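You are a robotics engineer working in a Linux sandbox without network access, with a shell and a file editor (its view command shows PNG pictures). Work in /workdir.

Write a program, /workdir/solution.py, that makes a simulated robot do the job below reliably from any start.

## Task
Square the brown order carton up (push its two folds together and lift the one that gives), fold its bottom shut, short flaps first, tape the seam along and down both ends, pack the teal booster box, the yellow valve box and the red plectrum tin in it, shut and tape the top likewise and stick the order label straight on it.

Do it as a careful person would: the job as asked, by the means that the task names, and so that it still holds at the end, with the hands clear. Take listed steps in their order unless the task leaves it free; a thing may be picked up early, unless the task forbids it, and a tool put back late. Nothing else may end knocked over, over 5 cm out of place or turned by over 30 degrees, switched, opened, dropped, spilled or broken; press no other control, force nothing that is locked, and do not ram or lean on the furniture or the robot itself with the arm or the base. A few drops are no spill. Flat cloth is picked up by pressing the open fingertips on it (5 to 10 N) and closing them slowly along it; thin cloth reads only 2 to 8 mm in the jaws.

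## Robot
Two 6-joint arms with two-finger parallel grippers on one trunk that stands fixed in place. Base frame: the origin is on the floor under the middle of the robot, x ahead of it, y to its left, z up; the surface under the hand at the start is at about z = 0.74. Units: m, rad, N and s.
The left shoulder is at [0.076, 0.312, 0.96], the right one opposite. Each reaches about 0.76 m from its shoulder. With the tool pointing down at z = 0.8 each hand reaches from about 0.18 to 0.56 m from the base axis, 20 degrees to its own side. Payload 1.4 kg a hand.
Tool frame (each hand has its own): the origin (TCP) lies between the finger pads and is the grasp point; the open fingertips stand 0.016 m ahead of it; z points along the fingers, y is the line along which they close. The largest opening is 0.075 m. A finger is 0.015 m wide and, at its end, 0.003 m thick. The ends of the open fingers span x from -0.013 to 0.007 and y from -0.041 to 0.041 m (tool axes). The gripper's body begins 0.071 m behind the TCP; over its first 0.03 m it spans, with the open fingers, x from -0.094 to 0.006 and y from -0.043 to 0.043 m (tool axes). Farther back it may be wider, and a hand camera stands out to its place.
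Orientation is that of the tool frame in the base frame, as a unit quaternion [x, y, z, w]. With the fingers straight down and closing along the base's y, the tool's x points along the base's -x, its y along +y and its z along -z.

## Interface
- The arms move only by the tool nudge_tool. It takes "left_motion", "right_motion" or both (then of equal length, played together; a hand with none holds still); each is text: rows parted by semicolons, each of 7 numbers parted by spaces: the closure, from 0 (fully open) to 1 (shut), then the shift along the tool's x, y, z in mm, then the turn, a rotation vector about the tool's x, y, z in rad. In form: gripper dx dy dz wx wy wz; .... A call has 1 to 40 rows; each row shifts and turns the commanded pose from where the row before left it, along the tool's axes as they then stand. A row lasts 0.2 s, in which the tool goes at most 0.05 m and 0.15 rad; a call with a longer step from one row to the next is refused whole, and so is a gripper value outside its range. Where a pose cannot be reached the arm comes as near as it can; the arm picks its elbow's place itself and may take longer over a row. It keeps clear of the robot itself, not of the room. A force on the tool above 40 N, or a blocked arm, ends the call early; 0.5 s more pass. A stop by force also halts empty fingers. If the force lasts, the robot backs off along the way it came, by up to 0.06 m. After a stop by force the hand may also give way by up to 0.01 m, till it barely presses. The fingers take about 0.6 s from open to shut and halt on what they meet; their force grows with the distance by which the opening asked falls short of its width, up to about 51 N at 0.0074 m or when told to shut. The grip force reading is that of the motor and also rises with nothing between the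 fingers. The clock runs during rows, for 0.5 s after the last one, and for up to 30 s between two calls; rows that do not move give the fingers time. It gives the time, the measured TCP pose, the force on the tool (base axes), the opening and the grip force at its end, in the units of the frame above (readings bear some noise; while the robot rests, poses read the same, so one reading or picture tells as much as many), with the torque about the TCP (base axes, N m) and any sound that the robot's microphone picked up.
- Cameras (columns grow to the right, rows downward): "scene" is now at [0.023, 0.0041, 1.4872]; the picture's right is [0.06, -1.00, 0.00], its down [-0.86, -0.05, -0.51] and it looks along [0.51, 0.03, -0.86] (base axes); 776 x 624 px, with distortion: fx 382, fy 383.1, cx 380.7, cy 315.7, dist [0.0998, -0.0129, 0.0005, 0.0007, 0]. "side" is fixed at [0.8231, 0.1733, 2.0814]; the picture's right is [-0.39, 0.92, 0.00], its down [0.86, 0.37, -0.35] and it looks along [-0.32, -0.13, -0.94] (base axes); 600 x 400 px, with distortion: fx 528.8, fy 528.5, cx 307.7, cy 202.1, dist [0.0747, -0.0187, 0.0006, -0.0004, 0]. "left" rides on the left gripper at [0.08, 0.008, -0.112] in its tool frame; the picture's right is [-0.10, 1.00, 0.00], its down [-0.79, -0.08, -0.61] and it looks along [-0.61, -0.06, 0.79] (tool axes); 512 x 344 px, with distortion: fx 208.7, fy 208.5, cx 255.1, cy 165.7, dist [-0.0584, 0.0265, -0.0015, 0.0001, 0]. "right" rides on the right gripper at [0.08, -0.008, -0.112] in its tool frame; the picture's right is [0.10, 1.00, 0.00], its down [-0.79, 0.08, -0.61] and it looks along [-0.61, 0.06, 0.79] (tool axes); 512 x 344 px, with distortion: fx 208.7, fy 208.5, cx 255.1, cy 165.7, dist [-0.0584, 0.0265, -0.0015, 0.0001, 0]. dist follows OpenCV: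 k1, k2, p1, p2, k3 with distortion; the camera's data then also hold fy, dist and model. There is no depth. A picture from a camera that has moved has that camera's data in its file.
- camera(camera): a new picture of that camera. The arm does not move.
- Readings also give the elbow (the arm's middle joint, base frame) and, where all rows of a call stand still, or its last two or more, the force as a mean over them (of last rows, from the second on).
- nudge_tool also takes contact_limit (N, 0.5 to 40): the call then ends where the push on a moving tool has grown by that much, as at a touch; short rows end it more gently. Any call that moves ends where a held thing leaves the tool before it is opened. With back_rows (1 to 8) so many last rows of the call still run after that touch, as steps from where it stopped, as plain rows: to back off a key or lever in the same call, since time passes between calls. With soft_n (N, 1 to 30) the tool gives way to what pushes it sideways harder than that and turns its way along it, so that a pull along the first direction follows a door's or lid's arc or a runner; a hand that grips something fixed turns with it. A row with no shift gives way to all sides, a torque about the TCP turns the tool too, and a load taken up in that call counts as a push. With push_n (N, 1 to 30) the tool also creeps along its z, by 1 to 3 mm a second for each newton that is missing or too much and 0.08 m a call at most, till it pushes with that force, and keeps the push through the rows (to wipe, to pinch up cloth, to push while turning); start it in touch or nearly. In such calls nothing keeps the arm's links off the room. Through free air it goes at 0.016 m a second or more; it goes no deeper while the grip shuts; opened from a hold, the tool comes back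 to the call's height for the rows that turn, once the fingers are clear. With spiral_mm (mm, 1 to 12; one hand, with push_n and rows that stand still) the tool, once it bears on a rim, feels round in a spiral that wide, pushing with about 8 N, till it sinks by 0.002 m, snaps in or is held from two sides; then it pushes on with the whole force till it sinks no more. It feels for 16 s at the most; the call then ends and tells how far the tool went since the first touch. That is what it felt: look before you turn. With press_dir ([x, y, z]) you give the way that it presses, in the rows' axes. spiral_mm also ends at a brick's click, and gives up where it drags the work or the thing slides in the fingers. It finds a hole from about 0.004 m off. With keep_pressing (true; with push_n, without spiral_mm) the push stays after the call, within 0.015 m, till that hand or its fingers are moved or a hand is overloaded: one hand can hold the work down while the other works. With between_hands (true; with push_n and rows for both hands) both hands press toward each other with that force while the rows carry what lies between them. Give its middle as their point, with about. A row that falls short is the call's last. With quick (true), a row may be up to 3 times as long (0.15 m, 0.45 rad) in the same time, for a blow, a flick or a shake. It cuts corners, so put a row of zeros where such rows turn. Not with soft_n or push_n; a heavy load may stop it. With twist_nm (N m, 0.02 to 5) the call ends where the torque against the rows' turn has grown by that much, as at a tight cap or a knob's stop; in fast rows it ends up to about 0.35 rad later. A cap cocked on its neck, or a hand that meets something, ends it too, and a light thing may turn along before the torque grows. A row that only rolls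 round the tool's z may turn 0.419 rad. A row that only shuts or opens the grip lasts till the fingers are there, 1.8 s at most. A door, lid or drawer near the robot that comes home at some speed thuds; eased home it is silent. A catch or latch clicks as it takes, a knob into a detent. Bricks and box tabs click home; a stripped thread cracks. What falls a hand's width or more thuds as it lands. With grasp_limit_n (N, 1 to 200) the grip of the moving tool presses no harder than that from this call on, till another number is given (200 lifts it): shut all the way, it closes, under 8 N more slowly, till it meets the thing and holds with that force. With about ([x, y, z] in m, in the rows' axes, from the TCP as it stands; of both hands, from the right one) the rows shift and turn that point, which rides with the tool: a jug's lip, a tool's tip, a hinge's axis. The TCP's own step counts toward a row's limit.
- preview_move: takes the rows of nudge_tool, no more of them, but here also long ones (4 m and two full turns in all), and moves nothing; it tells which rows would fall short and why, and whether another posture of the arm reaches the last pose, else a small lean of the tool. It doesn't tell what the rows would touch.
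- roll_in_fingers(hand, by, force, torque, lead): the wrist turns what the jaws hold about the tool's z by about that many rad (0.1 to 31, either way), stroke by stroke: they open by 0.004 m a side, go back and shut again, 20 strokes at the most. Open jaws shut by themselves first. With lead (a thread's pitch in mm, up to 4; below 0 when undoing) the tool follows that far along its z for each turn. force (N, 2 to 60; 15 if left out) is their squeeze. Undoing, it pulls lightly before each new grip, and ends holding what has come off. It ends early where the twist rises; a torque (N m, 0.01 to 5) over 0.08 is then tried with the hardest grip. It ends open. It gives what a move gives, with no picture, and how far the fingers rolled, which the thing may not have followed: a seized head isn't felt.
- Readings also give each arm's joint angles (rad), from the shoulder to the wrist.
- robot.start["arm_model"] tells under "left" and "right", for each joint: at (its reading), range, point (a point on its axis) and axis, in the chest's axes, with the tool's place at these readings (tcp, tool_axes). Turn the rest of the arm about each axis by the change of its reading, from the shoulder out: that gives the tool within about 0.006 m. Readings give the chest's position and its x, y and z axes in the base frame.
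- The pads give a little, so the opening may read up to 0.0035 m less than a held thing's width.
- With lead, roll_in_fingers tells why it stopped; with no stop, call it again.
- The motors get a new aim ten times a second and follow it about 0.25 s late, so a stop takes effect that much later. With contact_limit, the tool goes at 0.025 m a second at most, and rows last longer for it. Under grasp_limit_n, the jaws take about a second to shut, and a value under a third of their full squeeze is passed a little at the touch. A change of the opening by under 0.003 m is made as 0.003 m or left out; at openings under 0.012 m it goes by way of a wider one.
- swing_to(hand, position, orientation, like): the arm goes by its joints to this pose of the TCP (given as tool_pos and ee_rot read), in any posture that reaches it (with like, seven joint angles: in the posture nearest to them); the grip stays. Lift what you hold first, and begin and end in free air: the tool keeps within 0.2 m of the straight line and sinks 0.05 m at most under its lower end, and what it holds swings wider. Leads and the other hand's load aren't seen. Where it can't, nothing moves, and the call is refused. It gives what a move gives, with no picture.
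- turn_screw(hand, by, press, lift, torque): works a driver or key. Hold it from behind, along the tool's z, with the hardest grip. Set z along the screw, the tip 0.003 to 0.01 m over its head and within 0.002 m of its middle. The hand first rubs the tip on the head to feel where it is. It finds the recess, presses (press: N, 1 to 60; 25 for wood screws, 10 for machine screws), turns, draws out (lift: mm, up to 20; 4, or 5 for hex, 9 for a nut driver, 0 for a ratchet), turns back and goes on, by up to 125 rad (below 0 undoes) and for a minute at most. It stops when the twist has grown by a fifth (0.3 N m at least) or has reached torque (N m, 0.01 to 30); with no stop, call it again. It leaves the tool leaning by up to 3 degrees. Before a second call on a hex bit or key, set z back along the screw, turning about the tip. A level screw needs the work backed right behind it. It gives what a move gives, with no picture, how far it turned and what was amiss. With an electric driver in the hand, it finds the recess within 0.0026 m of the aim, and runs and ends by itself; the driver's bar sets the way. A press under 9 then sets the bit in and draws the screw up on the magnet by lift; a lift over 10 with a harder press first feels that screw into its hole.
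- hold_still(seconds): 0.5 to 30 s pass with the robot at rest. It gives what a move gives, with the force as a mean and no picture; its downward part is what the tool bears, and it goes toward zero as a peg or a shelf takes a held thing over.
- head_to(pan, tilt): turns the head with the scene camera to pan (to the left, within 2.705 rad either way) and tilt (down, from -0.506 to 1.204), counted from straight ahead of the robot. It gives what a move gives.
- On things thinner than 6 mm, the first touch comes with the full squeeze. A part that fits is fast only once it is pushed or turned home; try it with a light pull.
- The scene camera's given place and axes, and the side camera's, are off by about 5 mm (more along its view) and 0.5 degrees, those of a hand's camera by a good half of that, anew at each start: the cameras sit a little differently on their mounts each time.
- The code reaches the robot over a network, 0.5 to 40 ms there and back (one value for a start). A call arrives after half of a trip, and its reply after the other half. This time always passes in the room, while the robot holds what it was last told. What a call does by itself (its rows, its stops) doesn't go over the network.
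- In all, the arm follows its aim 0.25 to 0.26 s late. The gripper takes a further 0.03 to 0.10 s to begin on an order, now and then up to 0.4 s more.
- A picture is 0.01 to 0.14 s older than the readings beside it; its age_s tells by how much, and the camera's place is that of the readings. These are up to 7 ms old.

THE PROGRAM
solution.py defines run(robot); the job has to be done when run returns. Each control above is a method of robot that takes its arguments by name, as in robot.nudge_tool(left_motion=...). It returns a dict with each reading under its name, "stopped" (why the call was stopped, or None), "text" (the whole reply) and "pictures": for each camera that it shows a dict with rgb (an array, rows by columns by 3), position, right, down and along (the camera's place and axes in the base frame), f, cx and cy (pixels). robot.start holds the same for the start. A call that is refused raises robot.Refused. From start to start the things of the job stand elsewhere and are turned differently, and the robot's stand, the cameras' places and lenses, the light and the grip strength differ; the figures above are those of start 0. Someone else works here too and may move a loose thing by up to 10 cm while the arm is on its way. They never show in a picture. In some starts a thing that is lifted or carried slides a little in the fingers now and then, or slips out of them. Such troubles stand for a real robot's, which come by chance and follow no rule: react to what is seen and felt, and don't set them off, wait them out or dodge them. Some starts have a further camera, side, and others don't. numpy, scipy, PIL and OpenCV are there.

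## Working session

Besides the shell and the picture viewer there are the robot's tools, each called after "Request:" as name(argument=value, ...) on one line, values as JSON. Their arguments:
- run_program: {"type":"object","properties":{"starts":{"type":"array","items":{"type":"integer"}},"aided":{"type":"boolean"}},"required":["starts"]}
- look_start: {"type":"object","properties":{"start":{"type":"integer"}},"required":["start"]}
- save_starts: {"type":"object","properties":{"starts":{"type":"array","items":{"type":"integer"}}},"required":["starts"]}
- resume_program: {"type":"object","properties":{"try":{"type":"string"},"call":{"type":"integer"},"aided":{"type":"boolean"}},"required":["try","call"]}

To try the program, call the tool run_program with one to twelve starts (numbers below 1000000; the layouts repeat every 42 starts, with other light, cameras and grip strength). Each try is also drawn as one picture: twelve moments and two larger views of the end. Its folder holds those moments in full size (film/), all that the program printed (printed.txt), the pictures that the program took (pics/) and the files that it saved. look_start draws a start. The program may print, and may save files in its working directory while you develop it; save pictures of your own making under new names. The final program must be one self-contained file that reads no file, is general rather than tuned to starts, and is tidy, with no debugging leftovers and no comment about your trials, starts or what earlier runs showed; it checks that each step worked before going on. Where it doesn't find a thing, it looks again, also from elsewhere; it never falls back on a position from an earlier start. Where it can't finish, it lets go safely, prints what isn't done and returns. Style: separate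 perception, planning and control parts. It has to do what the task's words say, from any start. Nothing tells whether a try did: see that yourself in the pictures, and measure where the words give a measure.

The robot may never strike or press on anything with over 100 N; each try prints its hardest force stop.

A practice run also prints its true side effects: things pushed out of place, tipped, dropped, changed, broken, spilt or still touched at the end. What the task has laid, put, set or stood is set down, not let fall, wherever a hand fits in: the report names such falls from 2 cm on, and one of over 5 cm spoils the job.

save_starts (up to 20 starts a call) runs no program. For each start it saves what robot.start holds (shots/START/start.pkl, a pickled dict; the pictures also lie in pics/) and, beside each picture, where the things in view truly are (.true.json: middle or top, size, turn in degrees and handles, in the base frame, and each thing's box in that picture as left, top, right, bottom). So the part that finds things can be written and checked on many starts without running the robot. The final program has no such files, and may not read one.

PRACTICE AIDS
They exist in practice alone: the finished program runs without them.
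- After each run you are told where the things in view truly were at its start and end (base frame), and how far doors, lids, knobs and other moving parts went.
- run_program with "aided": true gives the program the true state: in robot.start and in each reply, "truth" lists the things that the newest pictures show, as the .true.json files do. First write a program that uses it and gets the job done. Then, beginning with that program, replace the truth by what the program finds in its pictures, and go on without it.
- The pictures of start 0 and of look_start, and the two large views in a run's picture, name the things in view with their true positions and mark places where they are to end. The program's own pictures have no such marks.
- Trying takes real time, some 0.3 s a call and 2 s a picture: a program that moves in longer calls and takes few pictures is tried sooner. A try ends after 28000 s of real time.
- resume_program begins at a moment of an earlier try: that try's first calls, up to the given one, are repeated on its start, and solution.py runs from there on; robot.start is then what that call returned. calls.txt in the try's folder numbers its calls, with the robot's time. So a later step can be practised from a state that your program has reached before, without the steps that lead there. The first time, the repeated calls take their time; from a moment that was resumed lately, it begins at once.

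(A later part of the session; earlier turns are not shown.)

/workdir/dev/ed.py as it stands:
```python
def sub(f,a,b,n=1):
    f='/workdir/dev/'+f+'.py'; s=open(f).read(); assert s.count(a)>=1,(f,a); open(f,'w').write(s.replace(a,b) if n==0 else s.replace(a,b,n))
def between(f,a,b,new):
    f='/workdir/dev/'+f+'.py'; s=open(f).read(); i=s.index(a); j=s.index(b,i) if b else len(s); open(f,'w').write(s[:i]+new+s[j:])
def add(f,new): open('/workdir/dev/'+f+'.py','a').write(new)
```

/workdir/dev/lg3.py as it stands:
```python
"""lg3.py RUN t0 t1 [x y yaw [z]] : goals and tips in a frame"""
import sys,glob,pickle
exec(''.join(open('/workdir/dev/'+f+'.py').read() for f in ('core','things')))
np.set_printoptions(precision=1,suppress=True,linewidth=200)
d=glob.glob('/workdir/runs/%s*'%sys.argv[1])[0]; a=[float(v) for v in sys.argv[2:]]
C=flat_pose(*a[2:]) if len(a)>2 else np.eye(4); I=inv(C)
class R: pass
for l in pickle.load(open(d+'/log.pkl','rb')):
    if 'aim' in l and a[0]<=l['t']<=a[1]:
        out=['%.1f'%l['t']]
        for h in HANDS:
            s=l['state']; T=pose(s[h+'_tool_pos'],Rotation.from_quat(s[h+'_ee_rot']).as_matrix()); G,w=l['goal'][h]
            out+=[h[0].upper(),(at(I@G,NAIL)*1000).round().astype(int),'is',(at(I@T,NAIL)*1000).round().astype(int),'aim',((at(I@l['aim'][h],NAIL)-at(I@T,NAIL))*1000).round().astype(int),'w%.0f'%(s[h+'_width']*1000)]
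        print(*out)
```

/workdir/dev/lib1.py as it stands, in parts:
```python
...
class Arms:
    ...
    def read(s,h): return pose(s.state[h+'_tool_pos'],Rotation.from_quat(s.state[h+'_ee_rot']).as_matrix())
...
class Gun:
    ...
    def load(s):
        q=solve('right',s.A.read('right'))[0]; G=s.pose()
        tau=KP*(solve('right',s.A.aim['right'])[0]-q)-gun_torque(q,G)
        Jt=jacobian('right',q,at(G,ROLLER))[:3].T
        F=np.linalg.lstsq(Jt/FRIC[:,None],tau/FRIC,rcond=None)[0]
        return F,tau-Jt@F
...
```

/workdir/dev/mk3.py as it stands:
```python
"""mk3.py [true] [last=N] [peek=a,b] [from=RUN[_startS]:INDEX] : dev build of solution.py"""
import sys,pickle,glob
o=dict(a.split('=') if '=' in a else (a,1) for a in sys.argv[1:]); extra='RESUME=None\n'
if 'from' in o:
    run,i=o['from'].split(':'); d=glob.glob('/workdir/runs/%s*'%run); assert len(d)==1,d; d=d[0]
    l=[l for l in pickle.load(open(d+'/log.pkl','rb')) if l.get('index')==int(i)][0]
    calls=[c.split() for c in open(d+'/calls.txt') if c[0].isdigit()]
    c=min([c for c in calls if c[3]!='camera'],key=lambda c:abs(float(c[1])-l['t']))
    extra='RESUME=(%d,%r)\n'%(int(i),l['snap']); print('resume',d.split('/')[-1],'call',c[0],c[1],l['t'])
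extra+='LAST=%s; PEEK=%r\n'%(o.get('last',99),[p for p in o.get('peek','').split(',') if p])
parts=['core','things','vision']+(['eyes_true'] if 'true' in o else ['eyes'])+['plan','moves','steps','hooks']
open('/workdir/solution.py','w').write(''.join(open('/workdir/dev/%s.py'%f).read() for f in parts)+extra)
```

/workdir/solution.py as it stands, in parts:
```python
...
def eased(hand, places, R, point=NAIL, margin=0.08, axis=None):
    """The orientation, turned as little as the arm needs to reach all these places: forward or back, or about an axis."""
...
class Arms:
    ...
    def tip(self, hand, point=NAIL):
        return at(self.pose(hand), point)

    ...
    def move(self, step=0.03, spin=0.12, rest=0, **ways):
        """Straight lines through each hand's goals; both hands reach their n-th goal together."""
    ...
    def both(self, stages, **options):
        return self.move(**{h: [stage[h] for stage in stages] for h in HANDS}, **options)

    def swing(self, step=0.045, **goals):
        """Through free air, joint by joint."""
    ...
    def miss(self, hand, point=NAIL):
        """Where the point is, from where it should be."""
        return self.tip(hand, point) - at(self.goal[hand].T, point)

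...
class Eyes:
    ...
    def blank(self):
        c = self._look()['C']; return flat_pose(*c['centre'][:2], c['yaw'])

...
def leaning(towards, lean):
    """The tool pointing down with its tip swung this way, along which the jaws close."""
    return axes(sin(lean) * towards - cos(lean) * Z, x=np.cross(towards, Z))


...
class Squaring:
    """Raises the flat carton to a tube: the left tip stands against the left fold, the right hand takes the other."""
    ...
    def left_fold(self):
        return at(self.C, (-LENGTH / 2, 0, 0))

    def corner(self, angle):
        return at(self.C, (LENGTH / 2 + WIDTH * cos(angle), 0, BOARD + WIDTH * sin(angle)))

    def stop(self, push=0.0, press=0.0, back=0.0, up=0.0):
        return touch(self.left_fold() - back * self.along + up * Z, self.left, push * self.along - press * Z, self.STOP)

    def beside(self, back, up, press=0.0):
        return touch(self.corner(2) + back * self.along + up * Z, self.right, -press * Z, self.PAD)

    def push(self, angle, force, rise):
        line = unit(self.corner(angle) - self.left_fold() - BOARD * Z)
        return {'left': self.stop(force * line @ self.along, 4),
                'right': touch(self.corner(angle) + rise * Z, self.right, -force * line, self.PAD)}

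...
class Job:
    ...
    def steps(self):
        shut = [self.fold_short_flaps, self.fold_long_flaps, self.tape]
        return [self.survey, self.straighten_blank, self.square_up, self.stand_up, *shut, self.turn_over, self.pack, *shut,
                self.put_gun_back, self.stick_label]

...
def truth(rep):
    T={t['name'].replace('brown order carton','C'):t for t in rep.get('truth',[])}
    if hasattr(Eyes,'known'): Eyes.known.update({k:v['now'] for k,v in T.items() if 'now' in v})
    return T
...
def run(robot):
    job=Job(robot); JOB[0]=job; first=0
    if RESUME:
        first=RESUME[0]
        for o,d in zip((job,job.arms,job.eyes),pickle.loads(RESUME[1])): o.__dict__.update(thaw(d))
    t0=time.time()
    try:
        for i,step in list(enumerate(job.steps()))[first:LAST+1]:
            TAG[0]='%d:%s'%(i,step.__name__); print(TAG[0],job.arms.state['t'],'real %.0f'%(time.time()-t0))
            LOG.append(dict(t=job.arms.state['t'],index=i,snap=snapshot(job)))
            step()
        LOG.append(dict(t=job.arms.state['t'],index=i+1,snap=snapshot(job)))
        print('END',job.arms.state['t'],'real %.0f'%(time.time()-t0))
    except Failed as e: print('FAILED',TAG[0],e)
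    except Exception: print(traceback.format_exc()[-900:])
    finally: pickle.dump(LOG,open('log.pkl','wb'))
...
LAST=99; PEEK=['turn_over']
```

View /workdir/tmp/b.png

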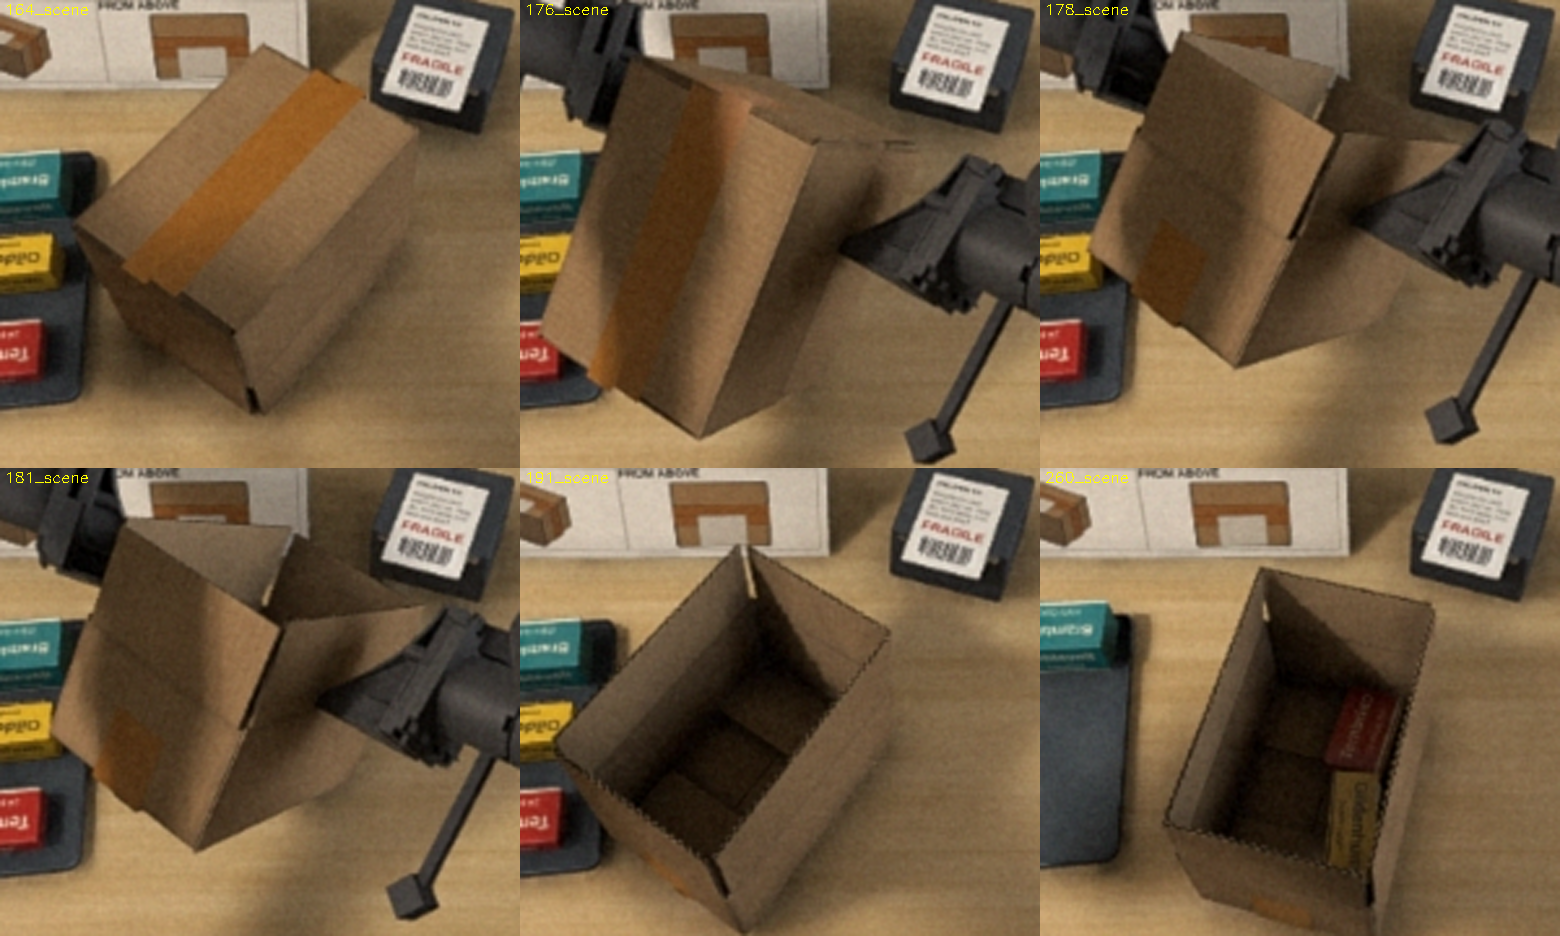

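View /workdir/tmp/a.png

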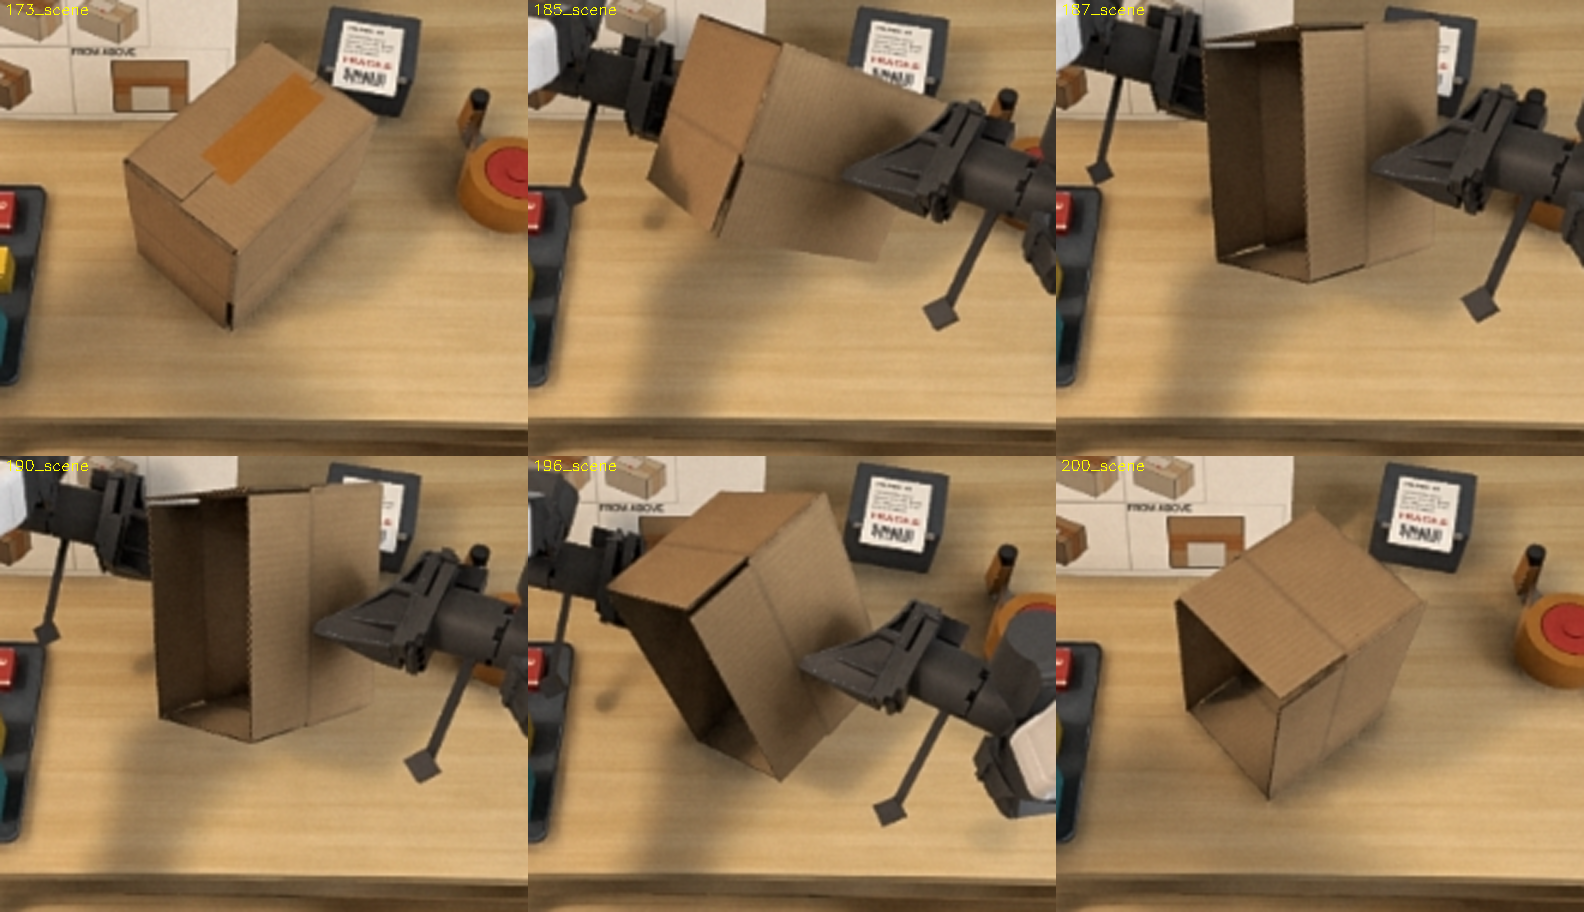

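```bash
cd /workdir; python3 dev/lg3.py 066_start21 546 580 0.375 0.06 -84 0.845; python3 dev/lg3.py 066_start21 399 420; python3 dev/lg3.py 066_start3 5 28 0.385 0.058 -97; cat dev/e30.py; sed -n 1,40p runs/050_start8/printed.txt | cut -c1-200
```

```text
546.8 L [-399  -99  161] is [-399  -93  158] aim [  1 -14   2] w50 R [ 489 -192  161] is [ 490 -189  176] aim [ 2 -8 -7] w0
554.1 L [-154   -1  105] is [-150    8  107] aim [ 2 -1  1] w40 R [153  -1 105] is [154  11 123] aim [ -7  -6 -16] w40
555.2 L [-144   -1   55] is [-136    3   56] aim [-6 -5 -8] w40 R [143  -1  55] is [144  10  70] aim [ -1 -12 -23] w40
557.5 L [-90  -1  51] is [-77   5  56] aim [-1  1 -3] w40 R [90 -1 51] is [78 12 73] aim [  1 -14 -23] w40
560.7 L [-71  -1 -21] is [-77  -8 -13] aim [-21  -8 -25] w40 R [ 71  -1 -21] is [ 96   1 -20] aim [  4 -15 -24] w40
569.2 L [-71  -1 -21] is [-77  -7 -13] aim [-20  -8 -25] w40 R [ 71  -1 -21] is [ 95   1 -19] aim [  5 -16 -24] w40
571.5 L [-78  -1  67] is [-72   3  70] aim [-4 -1  8] w40 R [78 -1 67] is [77 14 83] aim [  0 -12  -4] w40
572.8 L [-154   -1  105] is [-152    5  107] aim [ 0 -4  9] w40 R [153  -1 105] is [157  12 119] aim [ -2 -18 -10] w40
580.0 L [-399  -99  161] is [-397  -93  158] aim [ -1 -13   3] w40 R [ 489 -192  161] is [ 488 -187  169] aim [ -1 -12  -8] w40
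399.5 L [ 235  447 1006] is [ 242  445 1005] aim [-12  -3   1] w50 R [ 235 -447 1006] is [ 239 -446 1018] aim [-8 -3 -4] w0
404.1 L [486 324 854] is [495 315 854] aim [0 6 0] w75 R [ 235 -447 1006] is [ 239 -446 1019] aim [-8 -3 -4] w0
405.8 L [486 324 764] is [491 313 782] aim [ -7   6 -26] w75 R [ 235 -447 1006] is [ 239 -446 1019] aim [-8 -3 -4] w0
407.2 L [486 324 764] is [498 309 784] aim [-14  10 -27] w0 R [ 235 -447 1006] is [ 239 -446 1019] aim [-8 -3 -4] w0
408.7 L [486 324 824] is [495 311 823] aim [-3  8 16] w0 R [ 235 -447 1006] is [ 239 -446 1019] aim [-8 -3 -5] w0
410.5 L [487 324 966] is [496 315 969] aim [-8  5 12] w0 R [ 235 -447 1006] is [ 239 -446 1019] aim [-8 -3 -5] w0
414.4 L [362  79 966] is [367  74 975] aim [-6  6  3] w0 R [ 235 -447 1006] is [ 239 -447 1019] aim [-8 -3 -5] w0
416.4 L [366  88 852] is [367  84 860] aim [ -2   6 -13] w0 R [ 235 -447 1006] is [ 239 -447 1019] aim [-8 -3 -5] w0
419.1 L [371 113 773] is [377 105 780] aim [ -8   9 -12] w0 R [ 235 -447 1006] is [ 239 -447 1019] aim [-8 -3 -5] w0
5.4 L [-368 -196  266] is [-368 -199  268] aim [-3  0 -1] w75 R [519 -87 266] is [523 -91 267] aim [1 2 0] w75
10.2 L [-125    0   88] is [-121   -4   93] aim [ 0 11 -5] w0 R [255   0 109] is [254   0 109] aim [-3 -4 -5] w50
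11.6 L [-125    0   14] is [-121   -4   17] aim [ 0  0 -9] w0 R [255   0  34] is [253  -4  34] aim [-2 -1 -4] w50
12.9 L [-125    0   -1] is [-121   -2   -1] aim [-2 -3 -8] w0 R [255   0  16] is [253  -4  14] aim [ 1 -3 -7] w50
14.4 L [-113    0   -1] is [-106   -1   -1] aim [ 4 -4 -7] w0 R [237   0  17] is [238  -2  16] aim [-3  5 -3] w50
15.8 L [-113    0   -1] is [-104   -1    0] aim [30 -8  5] w0 R [237   0  17] is [236  -1  16] aim [-38   6  18] w51
17.1 L [-113    0   -1] is [-104   -1    0] aim [ 52 -13  16] w0 R [234   0  42] is [232   1  41] aim [-56   5  42] w51
18.2 L [-113    0   -1] is [-102    0    1] aim [ 71 -19  29] w0 R [232   0  48] is [230   2  46] aim [-73   1  55] w52
19.6 L [-113    0   -1] is [-103   -1    0] aim [ 64 -16  24] w0 R [223   0  75] is [227   2  70] aim [-71   1  49] w51
20.9 L [-113    0   -1] is [-105   -1    0] aim [ 48 -12  14] w0 R [210   0  97] is [223   2  90] aim [-64   3  39] w51
22.5 L [-113    0   -1] is [-108   -1    0] aim [ 39 -10   8] w0 R [183   0 126] is [215   2 112] aim [-70   3  37] w51
24.0 L [-113    0   -1] is [-113    0   -1] aim [35 -8  4] w0 R [150   0 147] is [205 -10 123] aim [-86  13  37] w52
25.6 L [-113    0   -1] is [-119    0   -2] aim [33 -7  1] w0 R [113   0 159] is [194 -22 131] aim [-105   24   30] w52
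27.0 L [-113    0   -1] is [-131    4   -2] aim [29 -9 -5] w0 R [ 93   0 139] is [191 -35 100] aim [-107   30   33] w52
27.9 L [-113    0   14] is [-145    6    0] aim [45 -6 25] w0 R [ 93   0 139] is [178 -31 101] aim [-94  26  32] w51
def job(A,robot):
    T=truth(robot.camera(camera='scene'))
    C,t,n=standing(T); C[2]=.919; Tv=-t; N=np.cross(Z,Tv)
    rev=gun_grip(0.035,15,True); rp=at(inv(rev),ROLLER); E=.1137; r=.012
    def gun(s,z,lam,Ft=0,Fz=0,lat=-.005): return Goal(gun_at(C+s*Tv+(z+.007)*Z+lat*N,Tv,lam)@rev,Ft*Tv+Fz*Z,rp)
    st=lambda tag: gstate(A,tag,rev,C,Tv)
    A.move(right=gun(-E-r,-.055,2,2),step=0.008); st('touch')
    A.move(right=gun(-E-r,-.055,2,6),step=0.008,rest=1); st('press')
    A.move(right=[gun(-E-r,-.045,2,6,2),gun(-E-r,-.015,2,6,2)],step=0.008); st('up')
    s0=(A.tip('right',rp)-C)@Tv
    for z in (.008,.016,.024,.032):
        A.move(right=gun(-E-r,z,3,4,2),step=0.008,rest=1); st('rim %.3f'%z)
        if (A.tip('right',rp)-C)@Tv>s0+.006: break
    A.move(right=[gun(-E+.006,z,5,2,0),gun(-E+.008,r+.003,7,2,-5)],step=0.008); st('corner')
    A.move(right=gun(-.08,r,10,2,-6),step=0.008); st('top')
    A.move(right=gun(-.04,r,10,2,-6),step=0.008); st('top'); robot.camera(camera='left')
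    a=heading(-80); R=axes(cos(40)*a-sin(40)*Z,x=-a); P=C-.062*N
    G=A.goal['left'].T
    A.move(left=[Goal(G,-8*Z),shifted(G,.025*Z)],step=0.01); st('left up')
    A.opening['left']=0
    A.move(left=[shifted(G,.03*Z-.1*N),touch(P+.03*Z-.02*N,R)]); A.move(left=[touch(P+.005*Z,R),touch(P,R,-12*Z)],step=0.01); st('left on')
    A.move(right=gun(.03,r,20,2,-6),step=0.008); st('top')
    A.move(right=gun(.08,r,32,2,-6),step=0.008,spin=.05); st('top')
    A.move(right=gun(.105,r,45,1,-4),step=0.008,spin=.05); st('top')
    A.move(right=[gun(E+r*sin(a),r*cos(a),46+a/15,-4*sin(a),-3*cos(a)-sin(a)) for a in (0,30,60,90)],step=0.008); st('corner')
    A.move(right=gun(E+r,-.03,52,-5,-1),step=0.008); st('wall')
    A.move(right=gun(E+r,-.055,52,-5,-1),step=0.008); st('wall'); robot.camera(camera='side')
    for lam in (42,32,22):
        A.move(right=gun(E+r,-.055,lam,-4,0),step=0.008,spin=.05); st('cut %d'%lam)
    robot.camera(camera='side')
    A.move(right=gun(E+r+.025,-.055,25),step=0.008); st('off'); robot.camera(camera='side')
    A.move(right=gun(E+r+.025,.05,25),step=0.012); st('off'); robot.camera(camera='side')
touch 209.1 roller [-132.   -4.  -53.] lam 2 F [ 2.4 -0.1  0.7] L [ -2.3   0.4 -19.2] gunerr [-2.  3. -7.] C [0.384, -0.089, 0.866] -30.0 90 bb=91 fb=90 ft=8 [] 
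press 210.3 roller [-128.   -5.  -53.] lam 2 F [6.1 0.5 0.7] L [ -2.3   0.4 -19.2] gunerr [-5.  4. -8.] C [0.384, -0.089, 0.866] -30.0 90 bb=91 fb=90 [] 
up 212.1 roller [-128.   -8.   -9.] lam 2 F [6.1 1.1 1.9] L [ -2.3   0.4 -19.2] gunerr [-6.  4. -7.] C [0.384, -0.089, 0.866] -30.0 90 bb=91 fb=90 ft=8 [] ['heard: rip']
rim 0.008 213.4 roller [-70.  -5.  17.] lam -4 F [0.1 1.6 2.8] L [ -2.3   0.4 -19.2] gunerr [ 0.  2. -7.] C [0.384, -0.089, 0.866] -30.0 90 bb=91 fb=90 ft=8 [] ['heard: rip']
corner 215.2 roller [-67.  -3.  15.] lam 1 F [-0.2  1.  -4.8] L [ -2.3   0.4 -19.2] gunerr [-1.  2. -6.] C [0.384, -0.089, 0.866] -30.0 90 bb=91 fb=90 ft=8 [] ['heard: rip']
top 216.8 roller [-53.  -2.  16.] lam 6 F [ 0.4 -0.4 -6.8] L [ -2.3   0.4 -19.1] gunerr [-1.  3. -6.] C [0.384, -0.089, 0.866] -30.0 90 bb=91 fb=90 ft=8 [] ['heard: rip']
top 218.3 roller [-13.  -4.  16.] lam 6 F [ 0.5  0.5 -6. ] L [ -2.3   0.4 -19.1] gunerr [-2.  3. -6.] C [0.384, -0.089, 0.866] -30.0 90 bb=91 fb=90 ft=8 [] ['heard: rip']
left up 220.1 roller [-13.  -4.  16.] lam 6 F [ 0.4  0.5 -6.1] L [0.9 0.3 1.2] gunerr [-2.  2. -7.] C [0.384, -0.089, 0.866] -30.0 90 bb=91 fb=90 ft=8 [] 
left on 225.2 roller [-12.  -4.  16.] lam 6 F [ 0.4  0.6 -6. ] L [  0.1   0.4 -12. ] gunerr [-2.  2. -6.] C [0.384, -0.089, 0.866] -30.0 90 bb=90 fb=90 [] 
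top 228.6 roller [50. -7. 19.] lam 17 F [ 0.2 -0.5 -6.9] L [  0.6   0.2 -11.8] gunerr [-3.  3. -8.] C [0.384, -0.089, 0.866] -30.0 90 bb=90 fb=90 [] ['heard: rip, rip']
top 231.6 roller [100. -11.  19.] lam 29 F [-0.3 -1.2 -7.1] L [  0.6   0.1 -11.7] gunerr [-4.  3. -8.] C [0.384, -0.089, 0.866] -30.0 90 bb=90 fb=90 [] ['heard: rip, rip']
top 233.9 roller [115. -11.  18.] lam 44 F [ 0.1  0.1 -3.9] L [  0.6   0.1 -11.6] gunerr [-3.  1. -9.] C [0.385, -0.089, 0.866] -30.0 90 bb=90 fb=90 [] 
corner 236.1 roller [124.   0.  -1.] lam 52 F [-2.8  0.4  1.6] L [  0.7   0.1 -11.5] gunerr [-0. -0. -9.] C [0.385, -0.089, 0.866] -30.0 90 bb=90 fb=90 [] 
wall 237.5 roller [123.   1. -26.] lam 52 F [-5.  -0.6 -0.4] L [  0.6   0.1 -11.7] gunerr [-0. -1. -9.] C [0.385, -0.09, 0.866] -30.0 90 bb=90 fb=90 [] ['heard: rip']
wall 238.8 roller [123.  -1. -51.] lam 53 F [-4.9 -0.4 -0.6] L [  0.7   0.  -11.6] gunerr [-1. -1. -9.] C [0.385, -0.09, 0.866] -30.0 90 bb=90 fb=90 [] ['heard: rip']
cut 42 240.4 roller [112.   1. -47.] lam 44 F [-2.8  0.2 -0.6] L [  0.9  -0.1 -11.4] gunerr [ -1.   0. -10.] C [0.396, -0.097, 0.866] -28.0 90 bb=90 fb=90 [] 
cut 32 242.0 roller [114.  -1. -45.] lam 34 F [-3.6 -1.2 -2. ] L [  0.9  -0.1 -11.4] gunerr [  1.   2. -11.] C [0.397, -0.096, 0.866] -28.0 90 bb=90 fb=90 [] ['heard: snap']
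cut 22 243.6 roller [116. -12. -36.] lam 24 F [-3.3 -0.4 -1.8] L [  1.   -0.1 -11.4] gunerr [  1.   3. -11.] C [0.397, -0.096, 0.866] -28.0 90 bb=90 fb=90 [] 
off 245.1 roller [150.  -7. -46.] lam 26 F [ 0.2  0.2 -0.1] L [  1.   -0.1 -11.3] gunerr [ -3.   3. -11.] C [0.397, -0.096, 0.866] -28.0 90 bb=90 fb=90 [] 
off 247.5 roller [149. -10.  60.] lam 25 F [0.5 1.4 0.2] L [  1.   -0.2 -11.3] gunerr [ -2.   2. -11.] C [0.397, -0.096, 0.866] -28.0 90 bb=90 fb=90 [] 
```

View /workdir/runs/066_start3/film.png

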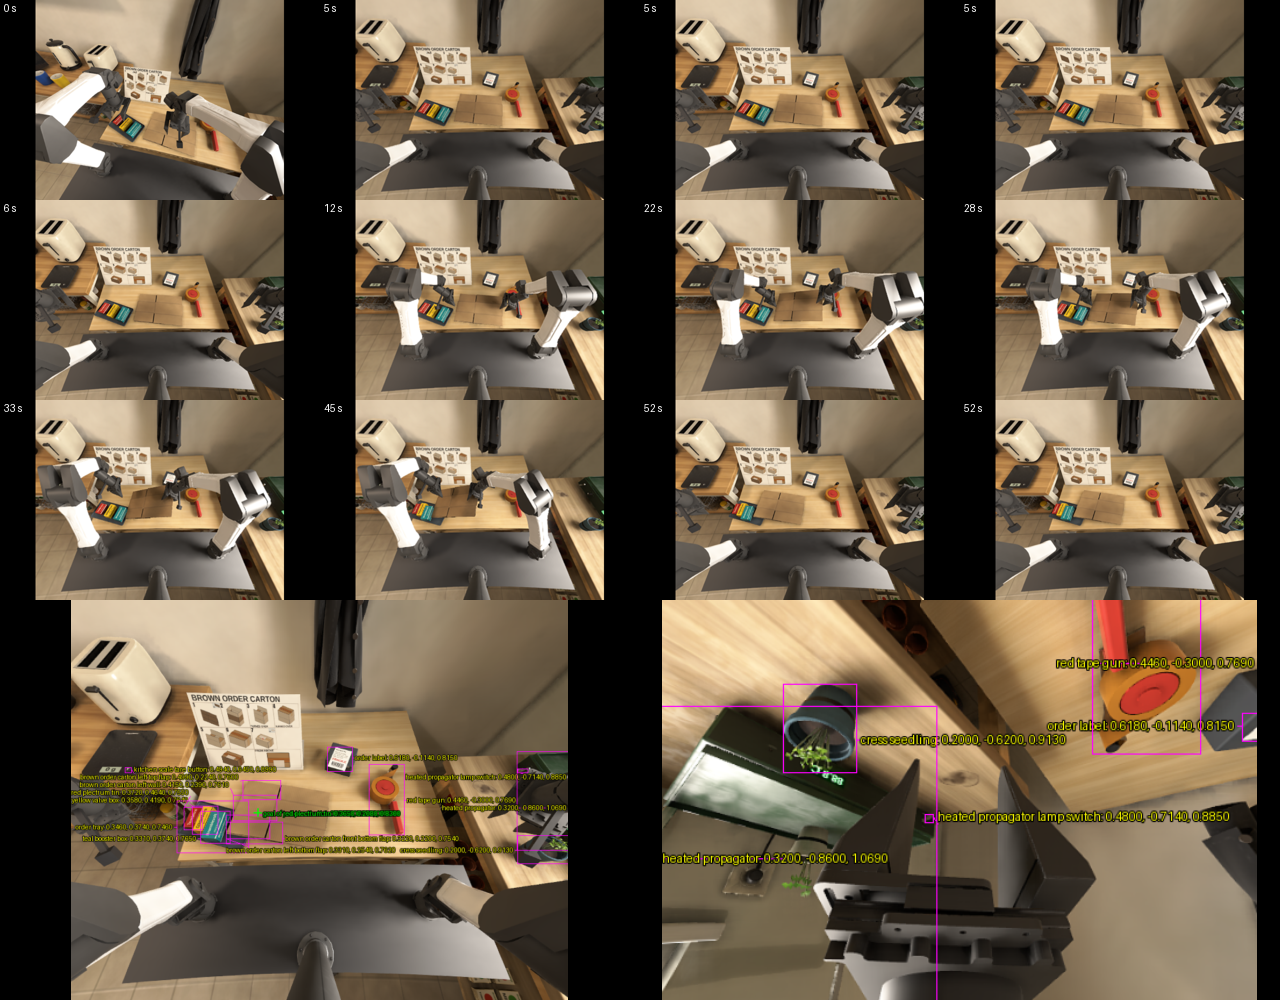

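```bash
cd /workdir; for r in 020 021 022 023 024 025; do echo == $r; tail -n 22 runs/${r}_start8/solution.py | grep -v '^ *#' | cut -c1-170 | tail -n 14; cut -c1-170 runs/${r}_start8/printed.txt | head -14; done 2>/dev/null | head -150
```

```text
== 020
    def state(tag):
        T=show(A,tag); print('    tips',tip(A,'left'),tip(A,'right'),'lean',[round(np.degrees(np.arcsin(A.read(h)[:3,2]@u))) for h in HANDS]); return T
    for F,dz,lr in ((22,0.015,10),(26,0.015,10),(20,0.03,10),(20,0.05,10),(20,0.07,10),(20,0.07,20),(20,0.07,30),(20,0.07,38),(20,0.03,38)):
        d=unit(0.37*u+dz*Z)
        A.move(step=0.008,left=bearing('left',TP(P(-0.108,-0.002),tool(u,33)),F*u-3*Z),right=bearing('right',TP(P(0.252,dz),tool(u,-lr)),-F*d))
        T=state('%s %s %s'%(F,dz,lr))
        if T['C left wall']['now']>10: break

def run(robot):
    A=Arms(robot)
    if RESUME:
        A.aim={h:np.array(v) for h,v in RESUME['aim'].items()}; A.closure=RESUME['closure'] or A.closure
    try: job(A,robot)
    finally: A.save()
22 0.015 10 t 15.0 C [0.465, 0.097, 0.744] -90.0 1  FL [5.5, 23.3, 2.8] FR [-2.8, -23.1, -0.1]
    tips [0.463 0.199 0.74 ] [ 0.461 -0.152  0.751] lean [34, -13]
26 0.015 10 t 16.2 C [0.465, 0.097, 0.744] -90.0 1  FL [2.9, 27.3, 3.3] FR [-2.8, -25.3, -0.2]
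    tips [0.463 0.198 0.74 ] [ 0.461 -0.151  0.751] lean [34, -13]
20 0.03 10 t 17.5 C [0.465, 0.096, 0.744] -90.0 1  FL [3.8, 20.9, 3.0] FR [-1.1, -19.3, -3.3]
    tips [0.463 0.199 0.74 ] [ 0.461 -0.153  0.755] lean [34, -12]
20 0.05 10 t 18.5 C [0.465, 0.096, 0.749] -91.0 4  FL [2.4, 21.2, 2.8] FR [-0.5, -18.0, -2.3]
    tips [0.464 0.199 0.74 ] [ 0.46  -0.154  0.771] lean [34, -12]
20 0.07 10 t 19.4 C [0.465, 0.096, 0.755] -91.0 7  FL [3.4, 20.6, 3.3] FR [-0.2, -18.1, -1.6]
    tips [0.464 0.198 0.74 ] [ 0.46  -0.152  0.791] lean [34, -12]
20 0.07 20 t 20.4 C [0.464, 0.093, 0.757] -91.0 8  FL [2.5, 19.5, 2.1] FR [8.6, -14.1, 0.1]
    tips [0.464 0.196 0.74 ] [ 0.457 -0.155  0.796] lean [34, -18]
20 0.07 30 t 21.4 C [0.464, 0.093, 0.757] -91.0 8  FL [3.7, 19.5, 3.2] FR [7.7, -15.4, 0.8]
    tips [0.464 0.195 0.74 ] [ 0.455 -0.156  0.795] lean [34, -28]
== 021
        G=TP(P(0.272,dz),RR)
        A.move(step=0.015,left=TP(P(-0.115,-0.006),RL),right=TP(P(0.28,0.03),RR)); A.move(right=G); A.settle(right=G,tol=0.001)
        off=A.aim['right'][2,3]-A.read('right')[2,3]
        for F,up in ((4,0),(9,0.008),(14,0.02)):
            A.move(step=0.008,left=bearing('left',TP(P(-0.112,-0.002),RL),F*u-3*Z),right=bearing('right',TP(P(0.252,dz+off+up),RR),-F*u))
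            T=state('%s %s'%(dz,F))
            if T['C left wall']['now']>10: return

def run(robot):
    A=Arms(robot)
    if RESUME:
        A.aim={h:np.array(v) for h,v in RESUME['aim'].items()}; A.closure=RESUME['closure'] or A.closure
    try: job(A,robot)
    finally: A.save()
0.01 4 t 12.1 C [0.464, 0.093, 0.742] -90.0 0  FL [6.1, 7.0, 3.6] FR [-0.3, -0.9, 2.0]
    tips [0.462 0.208 0.739] [ 0.468 -0.147  0.755] lean [29, -33]
0.01 9 t 13.5 C [0.463, 0.063, 0.744] -89.0 1  FL [2.3, 1.4, 1.0] FR [0.9, -1.2, 0.0]
    tips [0.461 0.171 0.745] [ 0.463 -0.126  0.764] lean [33, -37]
0.01 14 t 14.9 C [0.462, 0.048, 0.742] -88.0 0  FL [3.1, 0.2, 1.0] FR [5.8, -0.2, -3.8]
    tips [0.456 0.147 0.753] [ 0.455 -0.105  0.775] lean [38, -41]
0.007 4 t 21.1 C [0.459, 0.069, 0.746] -88.0 2  FL [0.8, 0.4, 0.2] FR [-1.8, -1.5, 4.0]
    tips [0.463 0.19  0.739] [ 0.47  -0.149  0.75 ] lean [30, -33]
0.007 9 t 22.5 C [0.46, 0.063, 0.743] -88.0 1  FL [3.1, 1.6, 0.3] FR [0.7, -0.4, 1.6]
    tips [0.461 0.172 0.743] [ 0.464 -0.125  0.758] lean [33, -37]
0.007 14 t 23.8 C [0.458, 0.046, 0.742] -87.0 0  FL [2.6, 1.4, -0.2] FR [3.7, -0.4, -2.5]
    tips [0.456 0.149 0.753] [ 0.456 -0.105  0.769] lean [38, -41]
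0.004 4 t 30.1 C [0.455, 0.073, 0.746] -86.0 2  FL [1.8, 2.6, 1.1] FR [-3.3, -2.9, 6.9]
    tips [0.463 0.189 0.739] [ 0.471 -0.152  0.749] lean [30, -33]
== 022
        for F,up in ((4,-0.006),(9,0.004),(14,0.025)):
            A.move(step=0.008,left=bearing('left',TP(P(-0.112,-0.002),RL),F*u-3*Z),right=bearing('right',TP(P(0.252+out,lift+up),RR),-F*u))
            T=state('%s %s'%(w,F))
            if T['C left wall']['now']>10: return
            if (tip(A,'right')-tip(A,'left'))@u<0.35: return
        A.move(step=0.015,left=TP(P(-0.118,-0.006),RL),right=TP(P(0.27,0.0),RR))
        c,u=carton(truth(robot.camera(camera='scene')))

def run(robot):
    A=Arms(robot)
    if RESUME:
        A.aim={h:np.array(v) for h,v in RESUME['aim'].items()}; A.closure=RESUME['closure'] or A.closure
    try: job(A,robot)
    finally: A.save()
0.012 4 t 10.4 C [0.466, 0.1, 0.742] -90.0 0  FL [3.4, 8.0, 4.1] FR [-3.3, -2.3, 1.9]
    tips [0.462 0.208 0.739] [ 0.468 -0.163  0.747] w 0.0118 lean [29, -31]
0.012 9 t 11.7 C [0.466, 0.1, 0.742] -90.0 0  FL [4.9, 13.1, 3.5] FR [1.7, -7.3, -0.5]
    tips [0.462 0.207 0.739] [ 0.468 -0.161  0.749] w 0.0115 lean [29, -31]
0.012 14 t 13.3 C [0.468, 0.094, 0.743] -90.0 1  FL [2.9, 13.8, 2.6] FR [4.1, -11.7, -3.4]
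    tips [0.464 0.199 0.739] [ 0.459 -0.153  0.76 ] w 0.0129 lean [29, -33]
0.008 4 t 19.1 C [0.469, 0.092, 0.742] -89.0 0  FL [-1.9, 4.1, 3.1] FR [-1.3, -7.8, 4.4]
    tips [0.465 0.2   0.738] [ 0.475 -0.169  0.744] w 0.0077 lean [29, -31]
0.008 9 t 20.5 C [0.469, 0.092, 0.742] -89.0 0  FL [0.8, 8.1, 3.2] FR [-1.3, -10.4, -0.9]
    tips [0.465 0.199 0.739] [ 0.475 -0.167  0.745] w 0.0073 lean [29, -31]
0.008 14 t 22.1 C [0.468, 0.092, 0.745] -90.0 2  FL [-3.5, 13.7, 2.6] FR [3.3, -15.2, -3.2]
    tips [0.464 0.197 0.739] [ 0.472 -0.165  0.756] w 0.007 lean [30, -31]
0.016 4 t 28.0 C [0.469, 0.092, 0.742] -89.0 0  FL [-2.5, 4.8, 2.6] FR [2.2, -3.9, 2.5]
    tips [0.465 0.2   0.738] [ 0.479 -0.171  0.747] w 0.0158 lean [29, -31]
== 023
            A.move(step=0.008,left=bearing('left',TP(P(-0.11,-0.002),RL),F*u-4*Z),right=bearing('right',TP(P(0.252+out,lift+up),RR),-F*d))
            if F<12: continue
            T=state('%s %s'%(w,F))
            if T['C left wall']['now']>10: return
            if (tip(A,'right')-tip(A,'left'))@u<0.335: return
        A.move(step=0.015,left=TP(P(-0.118,-0.006),RL),right=TP(P(0.265+out,0.0),RR))
        c,u=carton(truth(robot.camera(camera='scene')))

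def run(robot):
    A=Arms(robot)
    if RESUME:
        A.aim={h:np.array(v) for h,v in RESUME['aim'].items()}; A.closure=RESUME['closure'] or A.closure
    try: job(A,robot)
    finally: A.save()
0 14 t 14.2 C [0.464, 0.091, 0.747] -91.0 3  FL [-3.5, 15.4, 3.4] FR [-0.2, -14.0, -3.5]
    tips [0.467 0.198 0.74 ] [ 0.463 -0.162  0.761] w 0.0 lean [1, 0]
0 20 t 15.9 C [0.464, 0.091, 0.748] -91.0 3  FL [-8.0, 22.2, 4.0] FR [-1.8, -20.6, -1.7]
    tips [0.467 0.195 0.74 ] [ 0.463 -0.16   0.763] w 0.0 lean [2, -1]
0 27 t 17.6 C [0.464, 0.091, 0.748] -91.0 3  FL [-5.0, 27.9, 5.4] FR [0.2, -25.4, -1.1]
    tips [0.467 0.193 0.741] [ 0.464 -0.157  0.763] w 0.0 lean [2, -1]
0 14 t 28.1 C [0.464, 0.095, 0.746] -91.0 2  FL [0.6, 14.4, 4.2] FR [0.8, -12.8, -2.5]
    tips [0.467 0.2   0.739] [ 0.464 -0.158  0.76 ] w 0.0 lean [20, 2]
0 20 t 29.6 C [0.463, 0.095, 0.747] -91.0 3  FL [-1.9, 20.7, 4.0] FR [6.8, -17.1, -2.3]
    tips [0.467 0.198 0.74 ] [ 0.464 -0.156  0.763] w 0.0 lean [21, 1]
  ! stopped in row 5 (right hand): the arm was blocked (hand on something outside); the commanded pose is now the measured one
0 27 t 31.7 C [0.463, 0.095, 0.745] -91.0 2 lw=6 FL [0.8, 1.4, 1.0] FR [-0.2, -2.3, 0.0]
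    tips [0.468 0.204 0.739] [ 0.464 -0.162  0.764] w 0.0 lean [20, 3]
0.012 14 t 40.2 C [0.465, 0.091, 0.748] -95.0 2  FL [0.1, 15.5, 3.7] FR [0.0, -12.8, -3.4]
== 024
    def arc(th,F):
        t=np.radians(th); p=P(0.11+W*np.cos(t),TH+W*np.sin(t)); d=unit(p-P(-0.11,TH))
        return held('left',P(-0.11,0),RL,eL,F*(d@u)*u-4*Z),held('right',p,RR,eR,-F*d)
    for th,F in ((2,10),(12,16),(14,22),(25,20),(35,15),(50,12),(65,10),(80,8),(95,7)):
        l,r=arc(th,F); A.move(step=0.008,left=l,right=r); state('%d %d'%(th,F))
    A.move(step=0.015,left=held('left',P(-0.115,0),RL,eL,-3*Z),right=held('right',P(0.25,0.14),RR,eR,O)); state('free')
    robot.hold_still(seconds=5); state('free')

def run(robot):
    A=Arms(robot)
    if RESUME:
        A.aim={h:np.array(v) for h,v in RESUME['aim'].items()}; A.closure=RESUME['closure'] or A.closure
    try: job(A,robot)
    finally: A.save()
touch t 10.1 C [0.465, 0.087, 0.742] -90.0 0  FL [0.8, 1.3, 2.5] FR [-1.0, -0.8, 2.2]
    tips [0.467 0.194 0.743] [ 0.468 -0.156  0.756] D 0.350 lean [31, -33]
2 10 t 11.5 C [0.465, 0.087, 0.742] -90.0 0  FL [-2.8, 6.8, 3.5] FR [-0.6, -6.4, -0.4]
    tips [0.466 0.192 0.742] [ 0.468 -0.154  0.757] D 0.346 lean [31, -33]
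12 16 t 13.2 C [0.463, 0.087, 0.743] -91.0 1  FL [3.8, 12.9, 3.0] FR [3.1, -12.1, -4.1]
    tips [0.466 0.189 0.743] [ 0.459 -0.152  0.764] D 0.342 lean [31, -33]
14 22 t 14.6 C [0.463, 0.087, 0.742] -91.0 0 lw=6 FL [-1.1, 18.4, 3.7] FR [3.8, -18.0, -2.8]
    tips [0.466 0.188 0.743] [ 0.458 -0.15   0.768] D 0.338 lean [32, -33]
25 20 t 16.0 C [0.463, 0.086, 0.742] -91.0 0 lw=17 FL [-2.4, 16.6, 4.5] FR [1.1, -17.3, -0.7]
    tips [0.466 0.188 0.743] [ 0.459 -0.145  0.796] D 0.338 lean [32, -33]
35 15 t 17.2 C [0.463, 0.086, 0.742] -91.0 0 lw=27 FL [-2.4, 13.2, 2.6] FR [0.7, -13.0, -0.2]
    tips [0.466 0.19  0.743] [ 0.459 -0.137  0.82 ] D 0.336 lean [31, -32]
50 12 t 18.6 C [0.463, 0.086, 0.742] -91.0 0 lw=44 FL [-3.4, 9.6, 1.9] FR [-0.1, -9.8, 3.8]
    tips [0.466 0.192 0.742] [ 0.46  -0.112  0.856] D 0.324 lean [31, -32]
== 025
    eL=NAIL-0.003*Y; eR=NAIL+(w/2+0.003)*Y; O=np.zeros(3)
    def arc(th,F):
        t=np.radians(th); p=P(0.11+W*np.cos(t),TH+W*np.sin(t)); d=unit(p-P(-0.11,TH))
        return held('left',P(-0.11,0),RL,eL,F*(d@u)*u-4*Z),held('right',p,RR,eR,-F*d)
```

```bash
cd /workdir
python3 - <<'E'
exec(open('dev/ed.py').read())
sub('mk3',"open('/workdir/solution.py','w').write(''.join(open('/workdir/dev/%s.py'%f).read() for f in parts)+extra)",
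"if 'exp' in o: parts.append(o['exp'])\nopen('/workdir/solution.py','w').write(''.join(open('/workdir/dev/%s.py'%f).read() for f in parts)+extra)")
sub('hooks',"        for i,step in list(enumerate(job.steps()))[first:LAST+1]:","        for i,step in list(enumerate(job.steps()))[first:LAST+1]:\n            if 'experiment' in globals() and i==LAST: TAG[0]='exp'; experiment(job); return")
E
cat > dev/x1.py <<'E'

def experiment(job):
    arms=job.arms
    for leanL,leanR,w,depth in ((30,30,.05,.003),(30,0,.05,.004),(30,-12,.05,.004),(18,0,.05,.004),(40,0,.05,.004),(18,30,.05,.003),(40,30,.05,.003),(30,15,.05,.004)):
        C=job.eyes.blank(); plan=Squaring(C)
        plan.left=eased('left',plan.left_fold(),leaning(plan.along,leanL)); 
        plan.right=eased('right',[plan.corner(a)+.03*Z for a in (0,45)],leaning(plan.along,-leanR)); plan.PAD=plan.OUTER-depth*Z
        arms.opening.update(left=0,right=w)
        arms.swing(left=plan.stop(back=0.012, up=0.03), right=plan.beside(0.018, 0.04))
        arms.move(left=plan.stop(press=1, back=0.012), right=plan.beside(0.018, -0.003, press=2.5), step=0.008, rest=1)
        rise = arms.miss('right', plan.PAD)[2]
        if leanR<10: rise+=.0
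        arms.move(left=plan.stop(3, 4), right=[plan.beside(0.018, rise + 0.002), plan.beside(0, rise)], step=0.008)
        arms.both([plan.push(2,10,rise)],step=.008)
        out=[]
        for F in (12,16,20,24,28):
            arms.both([plan.push(12,F,rise)],step=.008,rest=1)
            T=truth(job.robot.camera(camera='scene')); a=T['C left wall']['now'] if 'C left wall' in T else 180-T['C back wall']['now']
            out.append('%d:%.1f/%d'%(F,a,T['C']['tilt']))
            if a>4.5: break
        print(leanL,leanR,'rise %.4f'%rise,'tilts',plan.left[:,2]@C[:3,1],plan.right[:,2]@C[:3,1],*out,'z',arms.tip('left')[2].round(4))
        arms.both([plan.push(2,5,rise)],step=.008)
        arms.move(left=plan.stop(back=.012,up=.003),right=plan.beside(.018,0),step=.008)
        arms.move(left=plan.stop(back=.012,up=.03),right=plan.beside(.018,.04))
E
python3 dev/mk3.py true from=066_start3:2 last=2 exp=x1
```

```text
Traceback (most recent call last):
  File "/workdir/dev/mk3.py", line 5, in <module>
    run,i=o['from'].split(':'); d=glob.glob('/workdir/runs/%s*'%run); assert len(d)==1,d; d=d[0]
                                                                             ^^^^^^^^^
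AssertionError: ['/workdir/runs/066_start3', '/workdir/runs/066_start33']
```

```bash
cd /workdir; python3 - <<'E'
exec(open('dev/ed.py').read())
sub('mk3',"d=glob.glob('/workdir/runs/%s*'%run);","d=glob.glob('/workdir/runs/%s'%run) or glob.glob('/workdir/runs/%s*'%run);")
sub('lg3',"d=glob.glob('/workdir/runs/%s*'%sys.argv[1])[0]","d=(glob.glob('/workdir/runs/%s'%sys.argv[1]) or glob.glob('/workdir/runs/%s*'%sys.argv[1]))[0]")
E
python3 dev/mk3.py true from=066_start3:2 last=2 exp=x1
```

```text
resume 066_start3 call 2 5.4 5.4
```

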